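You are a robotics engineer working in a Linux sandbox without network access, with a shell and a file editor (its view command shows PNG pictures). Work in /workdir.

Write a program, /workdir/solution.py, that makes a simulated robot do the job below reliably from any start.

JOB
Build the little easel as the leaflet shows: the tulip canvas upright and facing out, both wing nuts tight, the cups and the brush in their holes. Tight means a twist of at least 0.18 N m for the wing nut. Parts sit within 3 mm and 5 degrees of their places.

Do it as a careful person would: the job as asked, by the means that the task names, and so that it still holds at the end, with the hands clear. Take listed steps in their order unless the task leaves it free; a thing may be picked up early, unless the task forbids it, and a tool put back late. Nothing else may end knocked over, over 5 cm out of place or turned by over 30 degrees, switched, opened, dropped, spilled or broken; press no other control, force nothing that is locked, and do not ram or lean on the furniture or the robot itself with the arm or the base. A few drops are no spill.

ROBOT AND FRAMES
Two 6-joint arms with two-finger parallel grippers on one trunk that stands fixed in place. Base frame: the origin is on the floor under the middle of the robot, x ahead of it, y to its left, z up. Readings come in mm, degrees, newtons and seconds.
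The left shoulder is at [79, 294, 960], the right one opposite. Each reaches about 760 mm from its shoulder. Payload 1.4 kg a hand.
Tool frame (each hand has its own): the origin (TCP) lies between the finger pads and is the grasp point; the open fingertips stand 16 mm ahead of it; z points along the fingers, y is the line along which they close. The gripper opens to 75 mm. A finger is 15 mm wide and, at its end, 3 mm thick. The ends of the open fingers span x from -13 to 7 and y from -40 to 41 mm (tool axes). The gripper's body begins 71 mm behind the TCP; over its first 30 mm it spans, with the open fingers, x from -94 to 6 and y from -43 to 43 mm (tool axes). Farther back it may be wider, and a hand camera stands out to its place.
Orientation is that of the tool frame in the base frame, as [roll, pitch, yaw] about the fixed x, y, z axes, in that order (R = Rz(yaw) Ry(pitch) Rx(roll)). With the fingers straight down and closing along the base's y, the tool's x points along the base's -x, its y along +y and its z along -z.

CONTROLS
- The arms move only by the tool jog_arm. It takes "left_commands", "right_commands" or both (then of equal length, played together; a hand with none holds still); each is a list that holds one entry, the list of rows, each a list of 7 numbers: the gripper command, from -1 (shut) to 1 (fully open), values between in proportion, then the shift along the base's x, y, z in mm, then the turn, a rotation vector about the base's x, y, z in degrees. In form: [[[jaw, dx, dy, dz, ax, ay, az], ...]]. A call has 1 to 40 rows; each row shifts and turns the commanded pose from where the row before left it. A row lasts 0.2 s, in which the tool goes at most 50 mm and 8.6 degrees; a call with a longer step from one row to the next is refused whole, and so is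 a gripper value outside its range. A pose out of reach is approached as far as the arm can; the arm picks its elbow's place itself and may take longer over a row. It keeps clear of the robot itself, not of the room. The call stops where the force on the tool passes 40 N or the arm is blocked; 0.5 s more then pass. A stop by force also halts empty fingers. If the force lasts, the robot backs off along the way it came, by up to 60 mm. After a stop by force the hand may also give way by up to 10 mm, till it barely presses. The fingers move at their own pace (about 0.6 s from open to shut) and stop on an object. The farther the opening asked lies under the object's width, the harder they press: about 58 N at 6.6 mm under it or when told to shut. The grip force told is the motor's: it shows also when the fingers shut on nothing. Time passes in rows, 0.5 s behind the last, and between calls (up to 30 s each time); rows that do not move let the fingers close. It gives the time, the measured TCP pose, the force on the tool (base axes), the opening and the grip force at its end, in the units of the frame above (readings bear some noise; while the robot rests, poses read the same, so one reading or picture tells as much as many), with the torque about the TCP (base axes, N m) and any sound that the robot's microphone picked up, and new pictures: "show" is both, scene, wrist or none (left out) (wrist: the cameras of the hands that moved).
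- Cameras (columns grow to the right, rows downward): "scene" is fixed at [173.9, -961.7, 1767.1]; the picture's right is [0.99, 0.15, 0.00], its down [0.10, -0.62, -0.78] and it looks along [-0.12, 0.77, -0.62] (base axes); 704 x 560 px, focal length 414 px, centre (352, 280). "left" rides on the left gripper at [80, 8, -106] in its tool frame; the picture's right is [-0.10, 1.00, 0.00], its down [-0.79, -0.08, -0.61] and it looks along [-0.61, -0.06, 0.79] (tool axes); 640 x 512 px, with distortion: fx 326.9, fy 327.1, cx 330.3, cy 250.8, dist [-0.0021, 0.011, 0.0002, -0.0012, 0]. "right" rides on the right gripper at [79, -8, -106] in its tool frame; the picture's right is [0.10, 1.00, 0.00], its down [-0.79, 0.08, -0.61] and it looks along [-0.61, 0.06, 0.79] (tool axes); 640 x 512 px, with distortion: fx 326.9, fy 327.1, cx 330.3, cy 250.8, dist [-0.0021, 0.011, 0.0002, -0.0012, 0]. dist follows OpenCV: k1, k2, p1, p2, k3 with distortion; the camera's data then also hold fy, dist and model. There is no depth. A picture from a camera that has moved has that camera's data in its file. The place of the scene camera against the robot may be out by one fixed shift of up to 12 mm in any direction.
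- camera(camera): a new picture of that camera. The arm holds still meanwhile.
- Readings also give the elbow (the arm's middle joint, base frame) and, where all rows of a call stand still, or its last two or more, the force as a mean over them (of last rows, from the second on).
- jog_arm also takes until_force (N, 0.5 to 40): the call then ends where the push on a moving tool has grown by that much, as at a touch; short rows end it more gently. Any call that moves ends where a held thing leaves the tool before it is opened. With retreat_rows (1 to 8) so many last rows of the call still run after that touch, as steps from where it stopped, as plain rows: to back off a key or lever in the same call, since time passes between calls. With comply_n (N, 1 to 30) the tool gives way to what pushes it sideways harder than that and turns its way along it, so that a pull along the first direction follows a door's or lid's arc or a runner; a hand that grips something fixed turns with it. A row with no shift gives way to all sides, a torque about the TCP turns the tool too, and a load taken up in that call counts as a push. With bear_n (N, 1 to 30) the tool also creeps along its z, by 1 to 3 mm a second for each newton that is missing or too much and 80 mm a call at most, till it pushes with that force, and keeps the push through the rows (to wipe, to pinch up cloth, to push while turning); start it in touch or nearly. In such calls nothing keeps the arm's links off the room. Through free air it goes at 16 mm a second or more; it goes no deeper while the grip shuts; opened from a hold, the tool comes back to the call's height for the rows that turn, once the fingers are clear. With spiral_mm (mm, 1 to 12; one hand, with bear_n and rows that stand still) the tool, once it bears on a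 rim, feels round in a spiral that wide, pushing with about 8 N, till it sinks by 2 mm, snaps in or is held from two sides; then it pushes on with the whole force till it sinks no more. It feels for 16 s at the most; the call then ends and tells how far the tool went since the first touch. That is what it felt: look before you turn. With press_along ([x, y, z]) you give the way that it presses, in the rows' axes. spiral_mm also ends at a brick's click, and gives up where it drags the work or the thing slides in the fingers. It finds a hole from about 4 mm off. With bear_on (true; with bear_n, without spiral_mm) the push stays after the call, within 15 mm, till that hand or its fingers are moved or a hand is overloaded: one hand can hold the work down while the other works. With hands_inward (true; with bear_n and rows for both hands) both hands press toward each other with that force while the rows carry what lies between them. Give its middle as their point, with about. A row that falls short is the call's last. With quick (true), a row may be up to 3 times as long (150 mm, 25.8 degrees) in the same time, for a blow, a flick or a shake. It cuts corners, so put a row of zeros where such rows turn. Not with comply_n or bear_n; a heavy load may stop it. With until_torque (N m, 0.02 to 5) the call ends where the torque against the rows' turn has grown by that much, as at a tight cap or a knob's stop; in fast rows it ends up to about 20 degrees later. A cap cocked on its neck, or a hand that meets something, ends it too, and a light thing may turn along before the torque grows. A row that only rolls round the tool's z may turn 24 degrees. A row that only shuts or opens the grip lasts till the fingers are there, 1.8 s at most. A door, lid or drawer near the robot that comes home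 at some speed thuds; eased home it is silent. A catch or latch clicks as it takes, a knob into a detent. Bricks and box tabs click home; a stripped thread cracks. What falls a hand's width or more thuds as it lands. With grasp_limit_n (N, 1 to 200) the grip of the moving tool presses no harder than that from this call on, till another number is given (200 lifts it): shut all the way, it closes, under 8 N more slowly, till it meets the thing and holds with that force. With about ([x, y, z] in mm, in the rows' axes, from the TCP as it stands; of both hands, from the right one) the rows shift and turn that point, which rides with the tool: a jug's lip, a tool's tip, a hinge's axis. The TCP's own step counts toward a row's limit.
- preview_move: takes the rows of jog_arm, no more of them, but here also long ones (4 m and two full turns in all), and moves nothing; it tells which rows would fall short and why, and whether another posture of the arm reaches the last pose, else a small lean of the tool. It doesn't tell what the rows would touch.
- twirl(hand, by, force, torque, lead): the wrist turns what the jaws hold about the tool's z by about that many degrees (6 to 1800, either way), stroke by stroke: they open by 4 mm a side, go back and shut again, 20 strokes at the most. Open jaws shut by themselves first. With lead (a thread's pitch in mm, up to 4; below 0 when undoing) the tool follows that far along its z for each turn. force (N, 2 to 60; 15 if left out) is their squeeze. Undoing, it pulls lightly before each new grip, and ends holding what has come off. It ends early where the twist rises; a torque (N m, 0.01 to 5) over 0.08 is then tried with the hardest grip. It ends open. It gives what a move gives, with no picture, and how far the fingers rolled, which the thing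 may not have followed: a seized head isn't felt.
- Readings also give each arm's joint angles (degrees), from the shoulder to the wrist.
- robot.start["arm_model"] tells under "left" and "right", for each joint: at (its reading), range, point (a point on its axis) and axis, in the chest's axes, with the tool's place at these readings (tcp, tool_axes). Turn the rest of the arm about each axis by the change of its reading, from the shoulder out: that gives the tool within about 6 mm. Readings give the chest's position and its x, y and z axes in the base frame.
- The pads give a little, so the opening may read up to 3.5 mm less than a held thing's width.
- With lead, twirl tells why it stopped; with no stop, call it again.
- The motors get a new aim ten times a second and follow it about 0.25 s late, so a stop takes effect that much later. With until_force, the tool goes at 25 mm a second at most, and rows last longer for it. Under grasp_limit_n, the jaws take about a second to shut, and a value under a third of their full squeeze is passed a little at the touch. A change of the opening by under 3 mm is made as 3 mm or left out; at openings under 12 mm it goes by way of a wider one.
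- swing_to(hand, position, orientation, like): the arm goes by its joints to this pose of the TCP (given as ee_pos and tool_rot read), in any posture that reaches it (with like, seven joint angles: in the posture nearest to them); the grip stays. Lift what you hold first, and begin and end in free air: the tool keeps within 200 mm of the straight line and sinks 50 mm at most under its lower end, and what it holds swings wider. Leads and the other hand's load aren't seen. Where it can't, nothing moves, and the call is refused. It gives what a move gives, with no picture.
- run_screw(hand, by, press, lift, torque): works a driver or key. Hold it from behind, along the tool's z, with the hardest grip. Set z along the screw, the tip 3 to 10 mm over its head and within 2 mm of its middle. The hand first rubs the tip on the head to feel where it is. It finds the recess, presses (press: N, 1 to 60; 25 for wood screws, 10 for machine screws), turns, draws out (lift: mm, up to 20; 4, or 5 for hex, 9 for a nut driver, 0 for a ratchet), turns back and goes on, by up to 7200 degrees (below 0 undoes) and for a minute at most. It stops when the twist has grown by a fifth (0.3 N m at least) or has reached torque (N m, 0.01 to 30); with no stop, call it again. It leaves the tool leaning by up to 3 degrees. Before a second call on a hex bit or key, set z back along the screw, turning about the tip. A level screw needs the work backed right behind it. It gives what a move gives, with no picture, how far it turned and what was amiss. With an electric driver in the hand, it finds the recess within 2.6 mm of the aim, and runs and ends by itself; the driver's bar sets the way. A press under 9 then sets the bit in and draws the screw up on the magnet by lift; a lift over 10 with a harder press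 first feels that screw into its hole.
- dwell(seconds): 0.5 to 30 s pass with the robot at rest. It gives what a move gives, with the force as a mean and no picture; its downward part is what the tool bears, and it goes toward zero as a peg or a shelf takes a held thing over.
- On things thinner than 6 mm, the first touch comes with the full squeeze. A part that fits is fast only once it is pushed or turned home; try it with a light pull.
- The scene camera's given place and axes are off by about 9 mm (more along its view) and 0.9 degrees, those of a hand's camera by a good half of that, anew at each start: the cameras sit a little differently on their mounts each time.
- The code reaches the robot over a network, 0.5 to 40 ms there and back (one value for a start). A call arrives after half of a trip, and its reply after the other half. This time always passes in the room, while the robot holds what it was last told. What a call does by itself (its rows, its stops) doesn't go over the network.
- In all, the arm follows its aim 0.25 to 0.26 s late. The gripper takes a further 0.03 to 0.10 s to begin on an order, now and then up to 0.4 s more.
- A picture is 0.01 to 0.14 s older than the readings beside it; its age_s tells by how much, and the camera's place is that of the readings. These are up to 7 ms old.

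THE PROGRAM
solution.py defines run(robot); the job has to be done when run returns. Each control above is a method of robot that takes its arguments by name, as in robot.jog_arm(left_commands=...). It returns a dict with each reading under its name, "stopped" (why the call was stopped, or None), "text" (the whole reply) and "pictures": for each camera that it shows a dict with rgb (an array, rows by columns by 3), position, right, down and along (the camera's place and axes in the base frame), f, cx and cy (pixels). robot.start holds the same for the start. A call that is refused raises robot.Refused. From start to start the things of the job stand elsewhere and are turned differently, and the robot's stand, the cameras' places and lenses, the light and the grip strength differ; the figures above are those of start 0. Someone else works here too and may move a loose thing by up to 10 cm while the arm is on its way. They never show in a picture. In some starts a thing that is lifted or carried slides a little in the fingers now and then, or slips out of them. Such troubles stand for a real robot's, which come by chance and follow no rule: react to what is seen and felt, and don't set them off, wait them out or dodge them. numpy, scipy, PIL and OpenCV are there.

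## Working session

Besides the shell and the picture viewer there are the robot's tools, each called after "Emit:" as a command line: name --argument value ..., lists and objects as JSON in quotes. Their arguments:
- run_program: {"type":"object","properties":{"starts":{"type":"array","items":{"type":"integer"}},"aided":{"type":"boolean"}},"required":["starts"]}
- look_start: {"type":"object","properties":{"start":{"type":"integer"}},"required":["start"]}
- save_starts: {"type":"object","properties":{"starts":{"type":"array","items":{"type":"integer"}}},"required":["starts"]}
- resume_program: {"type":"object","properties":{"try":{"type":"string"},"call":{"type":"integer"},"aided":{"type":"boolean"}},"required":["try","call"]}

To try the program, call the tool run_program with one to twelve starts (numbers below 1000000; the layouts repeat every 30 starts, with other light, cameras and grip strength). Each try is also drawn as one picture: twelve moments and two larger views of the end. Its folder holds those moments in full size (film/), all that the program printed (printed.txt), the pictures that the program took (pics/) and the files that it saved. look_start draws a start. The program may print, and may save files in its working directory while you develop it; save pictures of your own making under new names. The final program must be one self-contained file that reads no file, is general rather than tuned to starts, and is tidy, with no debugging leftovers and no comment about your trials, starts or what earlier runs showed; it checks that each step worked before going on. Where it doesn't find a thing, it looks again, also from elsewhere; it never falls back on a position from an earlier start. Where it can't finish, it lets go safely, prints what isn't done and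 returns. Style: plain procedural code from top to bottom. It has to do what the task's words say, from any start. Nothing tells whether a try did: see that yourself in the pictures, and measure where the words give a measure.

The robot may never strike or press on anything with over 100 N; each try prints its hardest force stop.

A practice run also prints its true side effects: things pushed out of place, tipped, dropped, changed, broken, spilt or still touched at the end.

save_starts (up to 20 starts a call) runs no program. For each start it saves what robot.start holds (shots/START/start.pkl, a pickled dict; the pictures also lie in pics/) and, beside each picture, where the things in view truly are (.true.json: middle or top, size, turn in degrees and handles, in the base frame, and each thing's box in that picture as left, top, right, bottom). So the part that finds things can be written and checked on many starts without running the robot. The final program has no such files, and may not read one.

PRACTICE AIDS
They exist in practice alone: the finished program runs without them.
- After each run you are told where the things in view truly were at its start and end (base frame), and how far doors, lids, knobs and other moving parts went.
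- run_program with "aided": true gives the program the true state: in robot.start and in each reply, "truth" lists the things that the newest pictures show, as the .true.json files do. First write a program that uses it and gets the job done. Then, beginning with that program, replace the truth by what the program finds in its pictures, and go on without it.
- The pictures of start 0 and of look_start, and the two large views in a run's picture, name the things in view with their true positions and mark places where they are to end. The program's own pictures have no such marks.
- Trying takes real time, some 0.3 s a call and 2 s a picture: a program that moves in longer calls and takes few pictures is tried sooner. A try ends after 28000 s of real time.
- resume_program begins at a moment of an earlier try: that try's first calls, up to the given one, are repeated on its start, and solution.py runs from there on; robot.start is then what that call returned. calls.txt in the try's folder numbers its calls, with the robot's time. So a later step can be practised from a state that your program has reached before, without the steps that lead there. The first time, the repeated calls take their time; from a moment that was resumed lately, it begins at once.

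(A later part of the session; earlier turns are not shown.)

Emit:
run_program --starts '[100,102,119,95,91,98,110,118,107,116]' --aided true

```text
start 100: the program ran to its end; ended at 303 s after 90 calls; force stops 0; side effects: none; picture: runs/043_start100/film.png
truly, at the start (base frame, mm): easel base middle [471.0, 70.0, 753.0], turned -86.0 degrees; canvas ledge middle [441.0, -352.0, 753.0], turned 15.0 degrees; tulip canvas middle [475.0, 310.0, 790.0], turned -90.0 degrees; canvas clamp middle [380.0, 350.0, 746.0], turned 89.0 degrees; easel crossbar middle [269.0, -129.0, 746.0], turned -24.0 degrees; red paintbrush middle [465.0, -130.0, 809.0], turned -90.0 degrees; easel upright middle [305.0, 338.0, 748.0], turned 90.0 degrees; ledge peg middle [339.0, 66.0, 747.0], turned -1.0 degrees; washer middle [474.0, -187.0, 757.0], turned -87.0 degrees; dipper cup middle [322.0, -221.0, 761.0], turned -3.0 degrees; easel upright middle [230.0, 369.0, 748.0], turned 85.0 degrees; ledge peg middle [272.0, 63.0, 747.0], turned 132.0 degrees; washer middle [465.0, -230.0, 757.0], turned -90.0 degrees; dipper cup middle [537.0, -236.0, 761.0], turned 31.0 degrees; leaflet middle [699.0, 94.0, 873.0], turned -86.0 degrees
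truly, at the end (base frame, mm): easel base middle [471.0, 70.0, 753.0], turned -86.0 degrees; canvas ledge middle [441.0, -352.0, 753.0], turned 15.0 degrees; tulip canvas middle [475.0, 310.0, 790.0], turned -90.0 degrees; canvas clamp middle [380.0, 350.0, 746.0], turned 89.0 degrees; red paintbrush middle [465.0, -130.0, 809.0], turned -90.0 degrees; easel upright middle [305.0, 338.0, 748.0], turned 90.0 degrees; ledge peg middle [339.0, 66.0, 747.0], turned -1.0 degrees; washer middle [474.0, -187.0, 757.0], turned -87.0 degrees; dipper cup middle [322.0, -221.0, 761.0], turned -3.0 degrees; easel upright middle [230.0, 369.0, 748.0], turned 85.0 degrees; ledge peg middle [272.0, 63.0, 747.0], turned 132.0 degrees; washer middle [465.0, -230.0, 757.0], turned -90.0 degrees; dipper cup middle [537.0, -236.0, 761.0], turned 31.0 degrees
Stopped because the nut 2 was not found - still to be fitted: upright, upright, peg, peg, ledge, canvas, clamp, crossbar, washer, washer, nut, nut, cup, cup, brush
calls 90 cpu 98

start 102: the program ran to its end; ended at 2119 s after 1063 calls; force stops 0; side effects: none; picture: runs/043_start102/film.png
truly, at the start (base frame, mm): easel base middle [442.0, 33.0, 753.0], turned -95.0 degrees; canvas ledge middle [453.0, -378.0, 753.0], turned -170.0 degrees; tulip canvas middle [525.0, 260.0, 790.0], turned -90.0 degrees; canvas clamp middle [425.0, 306.0, 746.0], turned -88.0 degrees; easel crossbar middle [387.0, -197.0, 746.0], turned -70.0 degrees; red paintbrush middle [515.0, -180.0, 809.0], turned -90.0 degrees; easel upright middle [355.0, 288.0, 748.0], turned 90.0 degrees; ledge peg middle [604.0, 104.0, 747.0], turned -9.0 degrees; washer middle [515.0, -235.0, 757.0], turned -90.0 degrees; dipper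 cup middle [224.0, -307.0, 761.0], turned 78.0 degrees; easel upright middle [259.0, 248.0, 748.0], turned 87.0 degrees; ledge peg middle [593.0, -50.0, 747.0], turned 120.0 degrees; washer middle [515.0, -280.0, 757.0], turned -90.0 degrees; dipper cup middle [309.0, -138.0, 761.0], turned -17.0 degrees; wing nut middle [276.0, -245.0, 748.0], turned 26.0 degrees; wing nut middle [218.0, 48.0, 748.0], turned 23.0 degrees
truly, at the end (base frame, mm): easel base middle [400.0, 42.0, 753.0], turned -91.0 degrees; canvas ledge middle [424.0, 42.0, 807.0], turned -90.0 degrees; tulip canvas middle [415.0, 41.0, 853.0], turned -90.0 degrees; canvas clamp middle [420.0, 42.0, 904.0], turned -91.0 degrees; easel crossbar middle [434.0, 41.0, 932.0], turned -90.0 degrees; red paintbrush middle [351.0, -60.0, 811.0], turned -44.0 degrees; easel upright middle [434.0, -13.0, 849.0], turned 87.0 degrees; ledge peg middle [426.0, 97.0, 788.0], turned -92.0 degrees; washer middle [435.0, 97.0, 939.0], turned -36.0 degrees; dipper cup middle [350.0, -3.0, 767.0], turned -117.0 degrees; easel upright middle [435.0, 96.0, 848.0], turned 89.0 degrees; ledge peg middle [425.0, -13.0, 788.0], turned -92.0 degrees; dipper cup middle [350.0, 86.0, 767.0], turned -93.0 degrees; wing nut middle [435.0, 96.0, 948.0], turned 72.0 degrees
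The easel is built.
calls 1063 cpu 203

start 119: the program ran to its end; ended at 2271 s after 1167 calls; force stops 0; side effects: none; picture: runs/043_start119/film.png
truly, at the start (base frame, mm): easel base middle [490.0, 120.0, 753.0], turned -90.0 degrees; canvas ledge middle [499.0, -288.0, 753.0], turned 160.0 degrees; tulip canvas middle [575.0, 360.0, 790.0], turned -90.0 degrees; canvas clamp middle [714.0, 356.0, 746.0], turned 94.0 degrees; easel crossbar middle [426.0, -103.0, 746.0], turned -156.0 degrees; red paintbrush middle [565.0, -80.0, 809.0], turned -90.0 degrees; easel upright middle [433.0, 435.0, 748.0], turned 93.0 degrees; ledge peg middle [496.0, 367.0, 747.0], turned 12.0 degrees; washer middle [565.0, -135.0, 757.0], turned -90.0 degrees; dipper cup middle [298.0, -182.0, 761.0], turned 155.0 degrees; easel upright middle [307.0, 338.0, 748.0], turned 88.0 degrees; ledge peg middle [300.0, -2.0, 747.0], turned -9.0 degrees; washer middle [565.0, -180.0, 757.0], turned -90.0 degrees; dipper cup middle [637.0, 49.0, 761.0], turned -82.0 degrees; wing nut middle [369.0, 152.0, 748.0], turned -19.0 degrees
truly, at the end (base frame, mm): easel base middle [402.0, 70.0, 753.0], turned -78.0 degrees; canvas ledge middle [425.0, 75.0, 807.0], turned -78.0 degrees; tulip canvas middle [416.0, 74.0, 853.0], turned -77.0 degrees; canvas clamp middle [421.0, 75.0, 904.0], turned -78.0 degrees; easel crossbar middle [436.0, 78.0, 932.0], turned -77.0 degrees; red paintbrush middle [377.0, -40.0, 811.0], turned -61.0 degrees; easel upright middle [424.0, 131.0, 848.0], turned 102.0 degrees; ledge peg middle [415.0, 130.0, 788.0], turned -79.0 degrees; washer middle [448.0, 24.0, 939.0], turned -26.0 degrees; dipper cup middle [344.0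, 104.0, 767.0], turned -118.0 degrees; easel upright middle [447.0, 24.0, 848.0], turned 100.0 degrees; ledge peg middle [438.0, 22.0, 788.0], turned -79.0 degrees; dipper cup middle [363.0, 15.0, 767.0], turned -54.0 degrees; wing nut middle [447.0, 24.0, 948.0], turned 5.0 degrees
The easel is built.
calls 1167 cpu 207

start 95: the program ran to its end; ended at 948 s after 441 calls; force stops 0; side effects: none; picture: runs/043_start95/film.png
truly, at the start (base frame, mm): easel base middle [423.0, 169.0, 753.0], turned -91.0 degrees; canvas ledge middle [390.0, -211.0, 753.0], turned 95.0 degrees; tulip canvas middle [475.0, 410.0, 790.0], turned -90.0 degrees; canvas clamp middle [384.0, 415.0, 746.0], turned -88.0 degrees; easel crossbar middle [249.0, -235.0, 746.0], turned -14.0 degrees; red paintbrush middle [465.0, -30.0, 809.0], turned -90.0 degrees; easel upright middle [294.0, 431.0, 748.0], turned 92.0 degrees; ledge peg middle [277.0, 245.0, 747.0], turned -64.0 degrees; washer middle [458.0, -87.0, 757.0], turned -87.0 degrees; dipper cup middle [201.0, 190.0, 761.0], turned -31.0 degrees; easel upright middle [177.0, 420.0, 748.0], turned 91.0 degrees; ledge peg middle [231.0, 44.0, 747.0], turned 92.0 degrees; washer middle [465.0, -130.0, 757.0], turned -90.0 degrees; dipper cup middle [539.0, -142.0, 761.0], turned -98.0 degrees; wing nut middle [536.0, -18.0, 748.0], turned 127.0 degrees; wing nut middle [278.0, -153.0, 748.0], turned 22.0 degrees
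truly, at the end (base frame, mm): easel base middle [449.0, 225.0, 753.0], turned -53.0 degrees; canvas ledge middle [390.0, -211.0, 753.0], turned 95.0 degrees; tulip canvas middle [475.0, 410.0, 790.0], turned -90.0 degrees; canvas clamp middle [381.0, 424.0, 746.0], turned -88.0 degrees; easel crossbar middle [249.0, -235.0, 746.0], turned -14.0 degrees; red paintbrush middle [465.0, -30.0, 809.0], turned -90.0 degrees; easel upright middle [510.0, 202.0, 848.0], turned 127.0 degrees; ledge peg middle [437.0, 285.0, 788.0], turned -54.0 degrees; washer middle [458.0, -87.0, 757.0], turned -87.0 degrees; dipper cup middle [201.0, 190.0, 761.0], turned -31.0 degrees; easel upright middle [444.0, 290.0, 848.0], turned 127.0 degrees; ledge peg middle [501.0, 196.0, 788.0], turned -53.0 degrees; washer middle [465.0, -130.0, 757.0], turned -90.0 degrees; dipper cup middle [539.0, -142.0, 761.0], turned -98.0 degrees; wing nut middle [537.0, -19.0, 748.0], turned 127.0 degrees; wing nut middle [278.0, -153.0, 748.0], turned 22.0 degrees
Stopped because there is no room to press the peg 2 home - still to be fitted: peg, ledge, canvas, clamp, crossbar, washer, washer, nut, nut, cup, cup, brush
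calls 441 cpu 122

start 91: the program ran to its end; ended at 2021 s after 1003 calls; force stops 0; side effects: none; picture: runs/043_start91/film.png
truly, at the start (base frame, mm): easel base middle [446.0, -69.0, 753.0], turned 96.0 degrees; canvas ledge middle [621.0, -210.0, 753.0], turned -91.0 degrees; tulip canvas middle [575.0, 160.0, 790.0], turned -90.0 degrees; canvas clamp middle [490.0, 205.0, 746.0], turned -83.0 degrees; easel crossbar middle [376.0, -322.0, 746.0], turned -61.0 degrees; red paintbrush middle [565.0, -280.0, 809.0], turned -90.0 degrees; easel upright middle [407.0, 208.0, 748.0], turned 89.0 degrees; ledge peg middle [266.0, 76.0, 747.0], turned -21.0 degrees; washer middle [565.0, -335.0, 757.0], turned -90.0 degrees; dipper cup middle [286.0, -122.0, 761.0], turned 134.0 degrees; easel upright middle [325.0, 215.0, 748.0], turned 93.0 degrees; ledge peg middle [574.0, 21.0, 747.0], turned -171.0 degrees; washer middle [565.0, -380.0, 757.0], turned -90.0 degrees; dipper cup middle [515.0, -495.0, 761.0], turned 116.0 degrees; wing nut middle [312.0, 18.0, 748.0], turned -118.0 degrees; wing nut middle [288.0, -273.0, 748.0], turned -94.0 degrees
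truly, at the end (base frame, mm): easel base middle [415.0, -65.0, 753.0], turned -100.0 degrees; canvas ledge middle [439.0, -70.0, 808.0], turned -100.0 degrees; tulip canvas middle [430.0, -69.0, 853.0], turned -100.0 degrees; canvas clamp middle [435.0, -69.0, 904.0], turned -100.0 degrees; easel crossbar middle [450.0, -71.0, 932.0], turned 80.0 degrees; red paintbrush middle [350.0, -158.0, 811.0], turned -56.0 degrees; easel upright middle [440.0, -126.0, 849.0], turned 78.0 degrees; ledge peg middle [450.0, -16.0, 788.0], turned -101.0 degrees; washer middle [440.0, -126.0, 939.0], turned -14.0 degrees; dipper cup middle [359.0, -102.0, 767.0], turned -138.0 degrees; easel upright middle [459.0, -18.0, 849.0], turned 79.0 degrees; ledge peg middle [431.0, -124.0, 788.0], turned -102.0 degrees; dipper cup middle [374.0, -13.0, 767.0], turned 121.0 degrees; wing nut middle [440.0, -125.0, 948.0], turned 161.0 degrees
The easel is built.
calls 1003 cpu 157

start 98: the program ran to its end; ended at 3239 s after 1987 calls; force stops 1, the hardest at 40 N; side effects: none; picture: runs/043_start98/film.png
truly, at the start (base frame, mm): easel base middle [519.0, -6.0, 753.0], turned 11.0 degrees; canvas ledge middle [440.0, -260.0, 753.0], turned -17.0 degrees; tulip canvas middle [575.0, 260.0, 790.0], turned -90.0 degrees; canvas clamp middle [497.0, 245.0, 746.0], turned -84.0 degrees; easel crossbar middle [708.0, -353.0, 746.0], turned 79.0 degrees; red paintbrush middle [565.0, -180.0, 809.0], turned -90.0 degrees; easel upright middle [415.0, 229.0, 748.0], turned 86.0 degrees; ledge peg middle [343.0, -25.0, 747.0], turned 84.0 degrees; washer middle [565.0, -235.0, 757.0], turned -90.0 degrees; dipper cup middle [309.0, -113.0, 761.0], turned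 134.0 degrees; easel upright middle [307.0, 161.0, 748.0], turned 72.0 degrees; ledge peg middle [300.0, -222.0, 747.0], turned -98.0 degrees; washer middle [565.0, -280.0, 757.0], turned -90.0 degrees; dipper cup middle [454.0, -420.0, 761.0], turned -73.0 degrees; wing nut middle [364.0, -142.0, 748.0], turned 9.0 degrees; wing nut middle [422.0, -141.0, 748.0], turned -122.0 degrees
truly, at the end (base frame, mm): easel base middle [438.0, -85.0, 753.0], turned -81.0 degrees; canvas ledge middle [462.0, -81.0, 807.0], turned -81.0 degrees; tulip canvas middle [457.0, -111.0, 853.0], turned -81.0 degrees; canvas clamp middle [457.0, -82.0, 904.0], turned -81.0 degrees; easel crossbar middle [473.0, -80.0, 932.0], turned 100.0 degrees; red paintbrush middle [408.0, -195.0, 811.0], turned -100.0 degrees; easel upright middle [481.0, -133.0, 848.0], turned 100.0 degrees; ledge peg middle [454.0, -27.0, 788.0], turned -81.0 degrees; dipper cup middle [396.0, -137.0, 767.0], turned -161.0 degrees; easel upright middle [463.0, -25.0, 848.0], turned 99.0 degrees; ledge peg middle [472.0, -135.0, 788.0], turned -79.0 degrees; washer middle [464.0, -26.0, 939.0], turned 15.0 degrees; dipper cup middle [381.0, -49.0, 767.0], turned 98.0 degrees; wing nut middle [463.0, -25.0, 948.0], turned -163.0 degrees
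The easel is built.
calls 1987 cpu 214

start 110: the program ran to its end; ended at 991 s after 341 calls; force stops 0; side effects: none; picture: runs/043_start110/film.png
truly, at the start (base frame, mm): easel base middle [514.0, -88.0, 753.0], turned -94.0 degrees; canvas ledge middle [675.0, -395.0, 753.0], turned 77.0 degrees; tulip canvas middle [575.0, 160.0, 790.0], turned -90.0 degrees; canvas clamp middle [496.0, 145.0, 746.0], turned -83.0 degrees; easel crossbar middle [402.0, -301.0, 746.0], turned -55.0 degrees; red paintbrush middle [565.0, -280.0, 809.0], turned -90.0 degrees; easel upright middle [408.0, 234.0, 748.0], turned 95.0 degrees; ledge peg middle [651.0, 133.0, 747.0], turned 157.0 degrees; washer middle [560.0, -333.0, 757.0], turned -90.0 degrees; dipper cup middle [318.0, -119.0, 761.0], turned 117.0 degrees; easel upright middle [311.0, 216.0, 748.0], turned 98.0 degrees; ledge peg middle [382.0, -132.0, 747.0], turned -52.0 degrees; washer middle [565.0, -380.0, 757.0], turned -90.0 degrees; dipper cup middle [506.0, -478.0, 761.0], turned 34.0 degrees; wing nut middle [640.0, -92.0, 748.0], turned -83.0 degrees; wing nut middle [413.0, -450.0, 748.0], turned -165.0 degrees
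truly, at the end (base frame, mm): easel base middle [421.0, -82.0, 753.0], turned -90.0 degrees; canvas ledge middle [743.0, -426.0, 753.0], turned 59.0 degrees; tulip canvas middle [357.0, 265.0, 785.0], turned -74.0 degrees; canvas clamp middle [496.0, 145.0, 746.0], turned -83.0 degrees; easel crossbar middle [402.0, -301.0, 746.0], turned -55.0 degrees; red paintbrush middle [565.0, -280.0, 809.0], turned -90.0 degrees; easel upright middle [455.0, -137.0, 848.0], turned 91.0 degrees; ledge peg middle [446.0, -138.0, 788.0], turned -88.0 degrees; washer middle [560.0, -333.0, 757.0], turned -90.0 degrees; dipper cup middle [396.0, -550.0, 761.0], turned -25.0 degrees; easel upright middle [456.0, -27.0, 848.0], turned 88.0 degrees; ledge peg middle [447.0, -27.0, 788.0], turned -92.0 degrees; washer middle [565.0, -380.0, 757.0], turned -90.0 degrees; dipper cup middle [506.0, -478.0, 761.0], turned 34.0 degrees; wing nut middle [493.0, -548.0, 748.0], turned -168.0 degrees; wing nut middle [413.0, -450.0, 748.0], turned -165.0 degrees
Stopped because the ledge is out of reach - still to be fitted: ledge, canvas, clamp, crossbar, washer, washer, nut, nut, cup, cup, brush
calls 341 cpu 365

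start 118: the program ran to its end; ended at 2206 s after 1042 calls; force stops 0; side effects: none; picture: runs/043_start118/film.png
truly, at the start (base frame, mm): easel base middle [408.0, 125.0, 753.0], turned -92.0 degrees; canvas ledge middle [374.0, -158.0, 753.0], turned -90.0 degrees; tulip canvas middle [475.0, 360.0, 790.0], turned -90.0 degrees; canvas clamp middle [383.0, 451.0, 746.0], turned -93.0 degrees; easel crossbar middle [223.0, -58.0, 746.0], turned -81.0 degrees; red paintbrush middle [465.0, -80.0, 809.0], turned -90.0 degrees; easel upright middle [300.0, 385.0, 748.0], turned 86.0 degrees; ledge peg middle [219.0, 211.0, 747.0], turned -126.0 degrees; washer middle [465.0, -135.0, 757.0], turned -90.0 degrees; dipper cup middle [304.0, -215.0, 761.0], turned -165.0 degrees; easel upright middle [187.0, 381.0, 748.0], turned 89.0 degrees; ledge peg middle [191.0, 57.0, 747.0], turned 6.0 degrees; washer middle [465.0, -180.0, 757.0], turned -90.0 degrees; dipper cup middle [214.0, -180.0, 761.0], turned -79.0 degrees; wing nut middle [532.0, 199.0, 748.0], turned -43.0 degrees; wing nut middle [284.0, 166.0, 748.0], turned -64.0 degrees
truly, at the end (base frame, mm): easel base middle [403.0, 154.0, 753.0], turned -70.0 degrees; canvas ledge middle [426.0, 162.0, 807.0], turned -70.0 degrees; tulip canvas middle [417.0, 160.0, 853.0], turned -70.0 degrees; canvas clamp middle [422.0, 161.0, 904.0], turned -70.0 degrees; easel crossbar middle [437.0, 166.0, 932.0], turned -70.0 degrees; red paintbrush middle [392.0, 40.0, 811.0], turned -85.0 degrees; easel upright middle [454.0, 114.0, 849.0], turned 108.0 degrees; ledge peg middle [408.0, 214.0, 788.0], turned -71.0 degrees; washer middle [417.0, 217.0, 939.0], turned -138.0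 degrees; dipper cup middle [341.0, 179.0, 767.0], turned -69.0 degrees; easel upright middle [417.0, 217.0, 848.0], turned 109.0 degrees; ledge peg middle [446.0, 111.0, 788.0], turned 109.0 degrees; dipper cup middle [372.0, 95.0, 767.0], turned 74.0 degrees; wing nut middle [417.0, 217.0, 948.0], turned -1.0 degrees
The easel is built.
calls 1042 cpu 376

start 107: the program ran to its end; ended at 2600 s after 1207 calls; force stops 1, the hardest at 64 N; side effects: none; picture: runs/043_start107/film.png
truly, at the start (base frame, mm): easel base middle [368.0, -155.0, 753.0], turned -90.0 degrees; canvas ledge middle [397.0, -537.0, 753.0], turned 83.0 degrees; tulip canvas middle [475.0, 60.0, 790.0], turned -90.0 degrees; canvas clamp middle [379.0, 80.0, 746.0], turned -90.0 degrees; easel crossbar middle [291.0, -459.0, 746.0], turned 78.0 degrees; red paintbrush middle [465.0, -380.0, 809.0], turned -90.0 degrees; easel upright middle [300.0, 97.0, 748.0], turned 86.0 degrees; ledge peg middle [557.0, 107.0, 747.0], turned 165.0 degrees; washer middle [465.0, -435.0, 757.0], turned -90.0 degrees; dipper cup middle [323.0, -337.0, 761.0], turned -106.0 degrees; easel upright middle [186.0, 52.0, 748.0], turned 92.0 degrees; washer middle [465.0, -480.0, 757.0], turned -90.0 degrees; dipper cup middle [205.0, -138.0, 761.0], turned 172.0 degrees; wing nut middle [487.0, -124.0, 748.0], turned -170.0 degrees; leaflet middle [709.0, -286.0, 873.0], turned -91.0 degrees
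truly, at the end (base frame, mm): easel base middle [390.0, -120.0, 753.0], turned -72.0 degrees; canvas ledge middle [413.0, -112.0, 808.0], turned -72.0 degrees; tulip canvas middle [405.0, -115.0, 853.0], turned -72.0 degrees; canvas clamp middle [409.0, -114.0, 904.0], turned -72.0 degrees; easel crossbar middle [424.0, -109.0, 932.0], turned 108.0 degrees; red paintbrush middle [376.0, -233.0, 811.0], turned 33.0 degrees; easel upright middle [440.0, -162.0, 849.0], turned 105.0 degrees; ledge peg middle [398.0, -60.0, 788.0], turned -74.0 degrees; washer middle [440.0, -162.0, 939.0], turned 179.0 degrees; dipper cup middle [330.0, -93.0, 767.0], turned -148.0 degrees; easel upright middle [407.0, -57.0, 848.0], turned 106.0 degrees; ledge peg middle [431.0, -164.0, 788.0], turned -73.0 degrees; dipper cup middle [357.0, -179.0, 767.0], turned 95.0 degrees; wing nut middle [440.0, -162.0, 948.0], turned -2.0 degrees
The easel is built.
calls 1207 cpu 417

start 116: the program ran to its end; ended at 964 s after 386 calls; force stops 0; side effects: none; picture: runs/043_start116/film.png
truly, at the start (base frame, mm): easel base middle [551.0, -193.0, 753.0], turned -7.0 degrees; canvas ledge middle [511.0, -548.0, 753.0], turned 158.0 degrees; tulip canvas middle [625.0, 110.0, 790.0], turned -90.0 degrees; canvas clamp middle [556.0, 104.0, 746.0], turned -93.0 degrees; easel crossbar middle [475.0, -347.0, 746.0], turned -13.0 degrees; red paintbrush middle [615.0, -330.0, 809.0], turned -90.0 degrees; easel upright middle [467.0, 137.0, 748.0], turned 81.0 degrees; ledge peg middle [407.0, -42.0, 747.0], turned 33.0 degrees; washer middle [615.0, -385.0, 757.0], turned -90.0 degrees; dipper cup middle [323.0, -128.0, 761.0], turned -16.0 degrees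; easel upright middle [351.0, 165.0, 748.0], turned 101.0 degrees; ledge peg middle [353.0, -204.0, 747.0], turned 57.0 degrees; washer middle [615.0, -430.0, 757.0], turned -90.0 degrees; dipper cup middle [334.0, -478.0, 761.0], turned 153.0 degrees; wing nut middle [479.0, -66.0, 748.0], turned -157.0 degrees; wing nut middle [570.0, -417.0, 748.0], turned 107.0 degrees
truly, at the end (base frame, mm): easel base middle [416.0, -137.0, 753.0], turned -109.0 degrees; canvas ledge middle [511.0, -548.0, 753.0], turned 158.0 degrees; tulip canvas middle [625.0, 110.0, 790.0], turned -90.0 degrees; canvas clamp middle [364.0, 198.0, 746.0], turned -132.0 degrees; easel crossbar middle [475.0, -347.0, 746.0], turned -13.0 degrees; red paintbrush middle [615.0, -330.0, 809.0], turned -90.0 degrees; easel upright middle [431.0, -200.0, 848.0], turned 71.0 degrees; ledge peg middle [452.0, -71.0, 775.0], turned -162.0 degrees; washer middle [615.0, -385.0, 757.0], turned -90.0 degrees; dipper cup middle [500.0, -439.0, 761.0], turned -143.0 degrees; easel upright middle [467.0, -96.0, 848.0], turned 69.0 degrees; ledge peg middle [459.0, -93.0, 788.0], turned -111.0 degrees; washer middle [615.0, -430.0, 757.0], turned -90.0 degrees; dipper cup middle [334.0, -478.0, 761.0], turned 153.0 degrees; wing nut middle [364.0, -556.0, 748.0], turned -169.0 degrees; wing nut middle [570.0, -417.0, 748.0], turned 107.0 degrees
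Stopped because the peg 1 is out of reach - still to be fitted: peg, ledge, canvas, clamp, crossbar, washer, washer, nut, nut, cup, cup, brush
calls 386 cpu 350
```

```bash
cd /workdir && ls && wc -l src/*.py solution.py
```

```text
build.sh
dev.py
fake.py
jc.py
layouts
layouts_old
lg.py
lg.sh
lint.py
pics
runs
sf.py
shots
sim.py
simall.sh
solution.py
src
src_bak1
src_bak2
src_bak3
src_bak4
src_old
start0
tmp
tools_m.py
zoom.py
   245 src/ctl.py
    28 src/dev0.py
    29 src/dev1.py
    65 src/dev2.py
    20 src/dev3.py
     9 src/dev4.py
    45 src/devlog.py
   268 src/find.py
   340 src/job.py
   185 src/kin.py
    61 src/models.py
    59 src/parts.py
   124 src/plan.py
    20 src/t1.py
    59 src/t2.py
    24 src/t3.py
    16 src/t4.py
     7 src/t5.py
    33 src/t6.py
    53 src/t7.py
    26 src/t8.py
   258 src/vis.py
  1062 src/work.py
  2647 solution.py
  5683 total
```

```bash
cd /workdir && cat src/job.py
```

```text
# ---------------------------------------------------------------- sliding the base to where all steps are within reach

RIM = np.array([(x, y, -18) for x in np.linspace(-120, 120, 25) for y in np.linspace(-75, 75, 16) if abs(x) == 120 or abs(y) == 75])


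def base_room(poses, thing):
    """How near the base comes to the thing in each of the poses."""
    return room(apply(poses, RIM), np.full(len(RIM), 5.0), boxes_of(thing['model'], thing['pose']))


def room_to_stay(poses, stay):
    """How near the base comes, in each of the poses, to the things that stay where they are; -1 off the table."""
    free = np.min([base_room(poses, S['things'][name]) for name in stay], 0)
    return np.where(on_table(apply(poses, RIM * [0.85, 0.8, 1]), 0).all(1), free, -1)


def site_cost(site):
    """How awkward the steps are with the base at that site."""
    total = 0
    for step in STEPS[S['done']:]:
        things, kind = scene_at(site, step), step['kind']
        cost = both_hands(place_costs, step, things)[0]
        if kind in STORED:
            poses = np.array([thing['pose'] for thing in S['things'].values() if thing['kind'] == kind])
            cost = np.minimum((both_hands(pick_costs, kind, poses, scenery(things))[0] + cost[:, None]).min((0, 2)).max(), cost.min() + 15)
        total += cost.min()
        if np.isinf(total):
            break
        if kind == 'peg':
            beside = [scene_at(site @ shift(x, y), step) for x, y in ((6, 0), (-6, 0), (0, 6), (0, -6))]
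            total += 4 * sum(np.isinf(both_hands(pinch_costs, step, scene, 4)[0].min()) for scene in beside)
    return total


def fixtures():
    return [name for name, thing in S['things'].items() if thing['kind'] in HOLDERS + STORED]


def choose_site():
    """Settles on the pose for the base that best weighs easy steps against a long slide."""
    W, stay = S['things']['base']['pose'], fixtures()
    x, y, yaw = np.array(list(itertools.product(range(385, 440, 15), range(-220, 221, 20), range(-110, -69, 10)))).T
    sites = np.concatenate([[W], shift(x, y, W[2, 3]) @ rz(yaw)])
    cost = norm(gap(W, sites)[:, :2]) / 60 + np.abs(gap(W, sites)[:, 5]) / 40 + (3 + S['done']) * (np.arange(len(sites)) > 0)
    cost += ((sites[:, 0, 3] - 410) / 25) ** 2 + (sites[:, 1, 3] / 150) ** 2 + (wrap(yaw_of(sites) + 90) / 20) ** 2
    cost[1:] += np.where(room_to_stay(sites[1:], stay) > 9, 0, np.inf)
    cost += 3 * np.sum([base_room(sites, thing) < 8 for thing in without('base', *stay).values()], 0)
    cost += sum(6 * (norm(gap(site, sites)) < 12) for site in S['shunned'])
    tried = {}
    while np.isfinite(cost.min()) and np.isfinite(list(tried.values())).sum() < 8 and len(tried) < 40:
        k = cost.argmin()
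        tried[k], cost[k] = cost[k] + site_cost(sites[k]), np.inf
        cost += 1.5 * (norm(gap(sites[k], sites)) < 25)
    log('sites', *['%s %.0f: %.1f' % (sites[k][:2, 3].round(), yaw_of(sites[k]), tried[k]) for k in tried])
    for k in sorted(tried, key=tried.get)[:4]:
        tried[k] += 3 * sum(np.isinf(site_cost(sites[k] @ shift(x, y))) for x, y in ((4, 4), (-4, -4), (4, -4), (-4, 4)) if k > 0)
        if tried[k] == min(tried.values()):
            break
    if np.isinf(min(tried.values(), default=np.inf)):
        raise Trouble('there is no room to build the easel')
    S['site'] = sites[min(tried, key=tried.get)]
    return True


def slides(start, site, count=600):
    """Ways to slide the base to the site, each turning it mostly at one place, and their lengths."""
    chance, way = np.random.default_rng(0), gap(start, site)
    paths, lengths = [], []
    for k in range(count):
        turn = way[5] - 360 * np.sign(way[5]) * (abs(way[5]) > 120 and k % 2)
        via = way[:2] * chance.uniform() + chance.normal(0, 60, 2) * chance.uniform() * (k > 1)
        first, second = np.sort(chance.uniform(-0.7, 1.7, 2).clip(0, 1))
        keys = np.array([(0, 0, 0), (*via, turn * first), (*via, turn * second), (*way[:2], turn)])
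        gone = np.concatenate([[0], np.cumsum(norm(np.diff(keys, axis=0) * [1, 1, 2]) + 1e-6)])
        paths.append(nudged(start, np.column_stack([np.interp(np.linspace(0, gone[-1], 31), gone, key) for key in keys.T])))
        lengths.append(gone[-1])
    return np.array(paths), np.array(lengths)


def holds(path, things):
    """The moves, each with one grip, that take the base along the path; None if a stretch is out of reach."""
    cost, T = both_hands(pick_costs, 'base', path, scenery(things))
    cost, moves, first = cost + [grip['cost'] for grip in KINDS['base']['grips']], [], 0
    while first < len(path) - 1:
        worst = np.maximum.accumulate(cost[:, first:], 1)
        gain = np.arange(worst.shape[1])[:, None] * 6.0 / len(path) - worst - 50 * (np.arange(worst.shape[1]) == 0)[:, None]
        gain[:, -1] += 2
        side, count, grip = np.unravel_index(gain.argmax(), gain.shape)
        if count == 0:
            return None
        moves.append(dict(name='base', hand=list(SIDE)[side], grip=KINDS['base']['grips'][grip], T=T[side, first, grip], askew=0.0,
                          path=path[first:first + count + 1], cost=2 + worst[side, count, grip]))
        first += count
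    return moves


def plan_slide(stay):
    """The path for the base, the parts that lie in its way, and the first move along it."""
    W = S['things']['base']['pose']
    paths, lengths = slides(W, S['site'])
    poses, loose = paths.reshape(-1, 4, 4), list(without('base', *stay))
    free = room_to_stay(poses, stay).reshape(len(paths), -1)
    free = (free - np.minimum(free[:, :1] - 7, 0) * np.linspace(1, 0, free.shape[1])).min(1)
    near = np.array([base_room(poses, S['things'][name]).reshape(len(paths), -1) for name in loose])
    hit = (near < np.minimum(near[:, :, :1] - 2, 10)).any(2).T
    cost = np.where(free > 4, lengths / 100 + 20 / np.maximum(free, 1) + 3 * hit.sum(1), np.inf)
    plans = []
    for k in np.argsort(cost)[:40]:
        if np.isinf(cost[k]) or len(plans) > 3:
            break
        blockers = [name for name, touched in zip(loose, hit[k]) if touched]
        moves = holds(paths[k], without('base', *blockers))
        plans += [(cost[k] + sum(move['cost'] for move in moves), paths[k], blockers, moves)] if moves else []
    if not plans:
        raise Trouble('the base cannot be slid to a place within reach')
    cost, path, blockers, moves = min(plans, key=lambda plan: plan[0])
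    log('slide plan', cost, path[[0, 15, -1], :2, 3].ravel(), blockers, [(move['hand'], len(move['path']), round(move['cost'], 1)) for move in moves])
    return path, blockers, moves[0]


def slide(move):
    """Grips the wall between the cup holes and slides the base along the move's path."""
    hand = move['hand']
    grasp(move)
    held = S['held']
    poses = move['path'] @ inv(held['pose'])
    poses = frame(np.linspace(1, 0, len(poses))[:, None] * gap(poses[0], tool(hand))[:3]) @ poses
    drive(hand, poses[1:], 3.5 * unit(np.diff(poses[:, :3, 3], axis=0)), PAD[:3, 3], (12, 4))
    settle(hand, poses[-1], PAD[:3, 3], 3)
    relax(hand)
    pose = tool(hand) @ held['pose']
    log('slid', gap(move['path'][-1], pose))
    S['held'], S['things']['base'] = None, easel(shift(*pose[:2, 3], move['path'][0, 2, 3]) @ rz(yaw_of(pose)))
    set_grip(hand, wide('base'))
    retreat(hand)
    if not follow_base([look(hand)], 20):
        S['doubts'].add('base')


def carry_out(move):
    """Makes a planned move of a part from one place on the table to another."""
    log('=== MOVE', move['name'], move['hand'], move['cost'], move['askew'], move['spot'][:2, 3] if 'spot' in move else move.get('path', [None])[-1])
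    if np.isinf(move['cost']):
        raise Trouble('the ' + move['name'] + ' is out of reach')
    if 'motion' in move:
        return push(move)
    pick(move)
    put_down(move['hand'], move['spot'])
    if move['askew']:
        S['doubts'].add(move['name'])


def at_site():
    way = gap(S['things']['base']['pose'], S['site'])
    return norm(way[:2]) < 9 and abs(way[5]) < 4


def place_base():
    """Clears the way for the base and slides it on towards its site. True once it is there."""
    stay = fixtures()
    while not at_site():
        path, blockers, first = plan_slide(stay)
        if not blockers:
            slide(first)
            return False
        swept = [box for pose in path[::2] for box in boxes_of(BASE, pose)]
        swept += [(T, low - 8, high + 8) for T, low, high in swept]
        for name in blockers:
            move = any_move([name], None, swept)
            if np.isfinite(move['cost']):
                carry_out(move)
                return False
        stay += blockers
    if np.isinf(site_cost(S['things']['base']['pose'])):
        S['shunned'].append(S['site'])
        return not choose_site()
    S['home'] = S['things']['base']['pose']
    return True


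def tidy_up():
    """Moves one part that would be out of reach once the easel has grown. True if there is none."""
    for name, thing in without('base').items():
        kind = thing['kind']
        if kind not in HOLDERS + STORED:
            then = scene_at(S['site'], last_step(kind))
            now, later = (both_hands(pick_costs, kind, thing['pose'][None], scenery(dict(then, base=base)))[0] + own_costs(kind)
                          for base in (S['things']['base'], then['base']))
            behind = norm(apply(inv(S['site']) @ thing['pose'], thing['model']['points'])[:, :2] - [0, 150]).min() < 200
            if later.min() > now.min() + 2 or np.isinf(later.min()) and behind:
                move = any_move([name], None)
                if np.isfinite(move['cost']):
                    carry_out(move)
                    return False
    return True


def learn_site():
    """Looks at the base from several sides, so that the arms are best known where they will work."""
    S['marks'].append(S['things']['base']['pose'])
    for hand in SIDE:
        park(OTHER[hand])
        study_base(hand, 3)
    S['site'] = S['things']['base']['pose']
    return True


# ---------------------------------------------------------------- the job

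def build(step):
    """Makes the next move for this step."""
    S['site'] = S['things']['base']['pose']
    names = [name for name, thing in S['things'].items() if thing['kind'] == step['kind']]
    move = any_move(names, step)
    if 'goal' not in move or np.isinf(move['cost']):
        return carry_out(move)
    log('=== FIT', move['name'], move['hand'], move['cost'])
    pick(move)
    S['failed'].append(move)
    hands = bring(step, move['goal'])
    checkpoint(goal=move['goal'], hands=hands)
    S['held']['fitting'] = True
    insert(step, move['goal'], hands)
    S['failed'].pop()
    release(step, move['goal'])


def release(step, goal):
    """Lets go of the part in the easel, and notes it as still to be checked."""
    hand = S['held']['hand']
    seat = frame(step['out'] * height_of(step, goal) * (step['kind'] in ('peg', 'nut'))) @ goal
    relax(hand)
    held = let_go(hand)
    S['things'][held['name']] = dict(new_thing(held['kind'], S['things']['base']['pose'] @ seat), seat=seat, by=hand)
    S['unchecked'] = held['name']
    retreat(hand)


def check(step):
    """Counts the step as done if its part is seen in its place; else the part has to be sought."""
    name, before = S['unchecked'], S['things']['base']['pose']
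    there = screw_down(name, step) if step['kind'] == 'nut' else is_there(name, step)
    log_truth(name)
    if there and step['kind'] == 'peg' and not pinch_home(name, step):
        raise Trouble('the ' + name + ' would not go home')
    if not there:
        hunt('base')
        if norm(gap(before, S['things']['base']['pose'])) > 7:
            raise Trouble('the easel has been moved')
    S['unchecked'] = None
    if not there:
        S['doubts'].add(name)
        raise Trouble('the ' + name + ' did not stay in its place')
    del S['things'][name]
    S.update(done=S['done'] + 1, failed=[])
    S['things']['base'] = easel(S['things']['base']['pose'])


def free_hands():
    """Puts down what a hand still holds and draws both hands back from the work."""
    held = S['held']
    if held and held.pop('fitting', False):
        hand, step = held['hand'], STEPS[S['done']]
        S['goal'][hand], W = tool(hand), S['things']['base']['pose']
        goal = min(step['goal'] @ KINDS[held['kind']]['same'], key=lambda goal: norm(gap(W @ goal, tool(hand) @ held['pose'])[3:]))
        glide(hand, frame(W[:3, :3] @ step['out'] * max(step['lead'] + 12 - height_of(step, goal), 0)) @ tool(hand), 4)
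        if held['kind'] == 'peg' and height_of(step, goal) < step['lead'] + 2:
            release(step, goal)
    if S['held'] and held['kind'] == 'base':
        S['things']['base'] = easel(tool(held['hand']) @ let_go(held['hand'])['pose'])
        S['doubts'].add('base')
    elif S['held']:
        park(OTHER[held['hand']])
        put_down(held['hand'], held['source'])
    for hand in SIDE:
        if tool(hand)[2, 3] < TABLE + 230:
            S['lag'][hand] = np.zeros(6)
            retreat(hand, 30)
    S['upset'] = False


def has_strayed():
    """True if the easel has been pushed far from its site, or to where a step can't be done."""
    W = S['things']['base']['pose']
    away = norm(gap(S['home'], W) * [1, 1, 0, 0, 0, 2])
    return away > 35 or away > 2 and np.isinf(site_cost(W))


PREPARATIONS = (choose_site, place_base, learn_site, tidy_up)


def work_on():
    """Does the one thing that is due next."""
    if S['upset']:
        free_hands()
    elif S['doubts']:
        hunt(min(S['doubts']))
    elif S['unchecked']:
        check(STEPS[S['done']])
    elif S['prepared'] > 1 and has_strayed():
        S['prepared'] = 0
    elif S['prepared'] < len(PREPARATIONS):
        S['prepared'] += PREPARATIONS[S['prepared']]()
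    else:
        build(STEPS[S['done']])


def finish_step():
    """Works till one more step is done, and sorts out whatever goes wrong on the way."""
    done, troubles = S['done'], []
    while S['done'] == done:
        try:
            checkpoint()
            work_on()
            troubles.append(None)
        except (Trouble, S['robot'].Refused, ValueError) as trouble:
            log('TROUBLE', trouble, '' if isinstance(trouble, Trouble) else __import__('traceback').format_exc())
            S['upset'] = True
            troubles.append(Trouble(trouble))
        if len(troubles) > 70 or sum(map(bool, troubles)) > 9:
            raise next(filter(None, troubles[::-1]), Trouble('the parts keep getting in each other\'s way'))


def run(robot):
    begin(robot)
    try:
        survey()
        while S['done'] < len(STEPS):
            finish_step()
        print('The easel is built.')
    except Trouble as trouble:
        print('Stopped because', trouble, '- still to be fitted:', ', '.join(step['kind'] for step in STEPS[S['done']:]))
        with contextlib.suppress(Trouble):
            free_hands()
    for hand in SIDE:
        with contextlib.suppress(Trouble):
            park(hand)
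    log_end()
```

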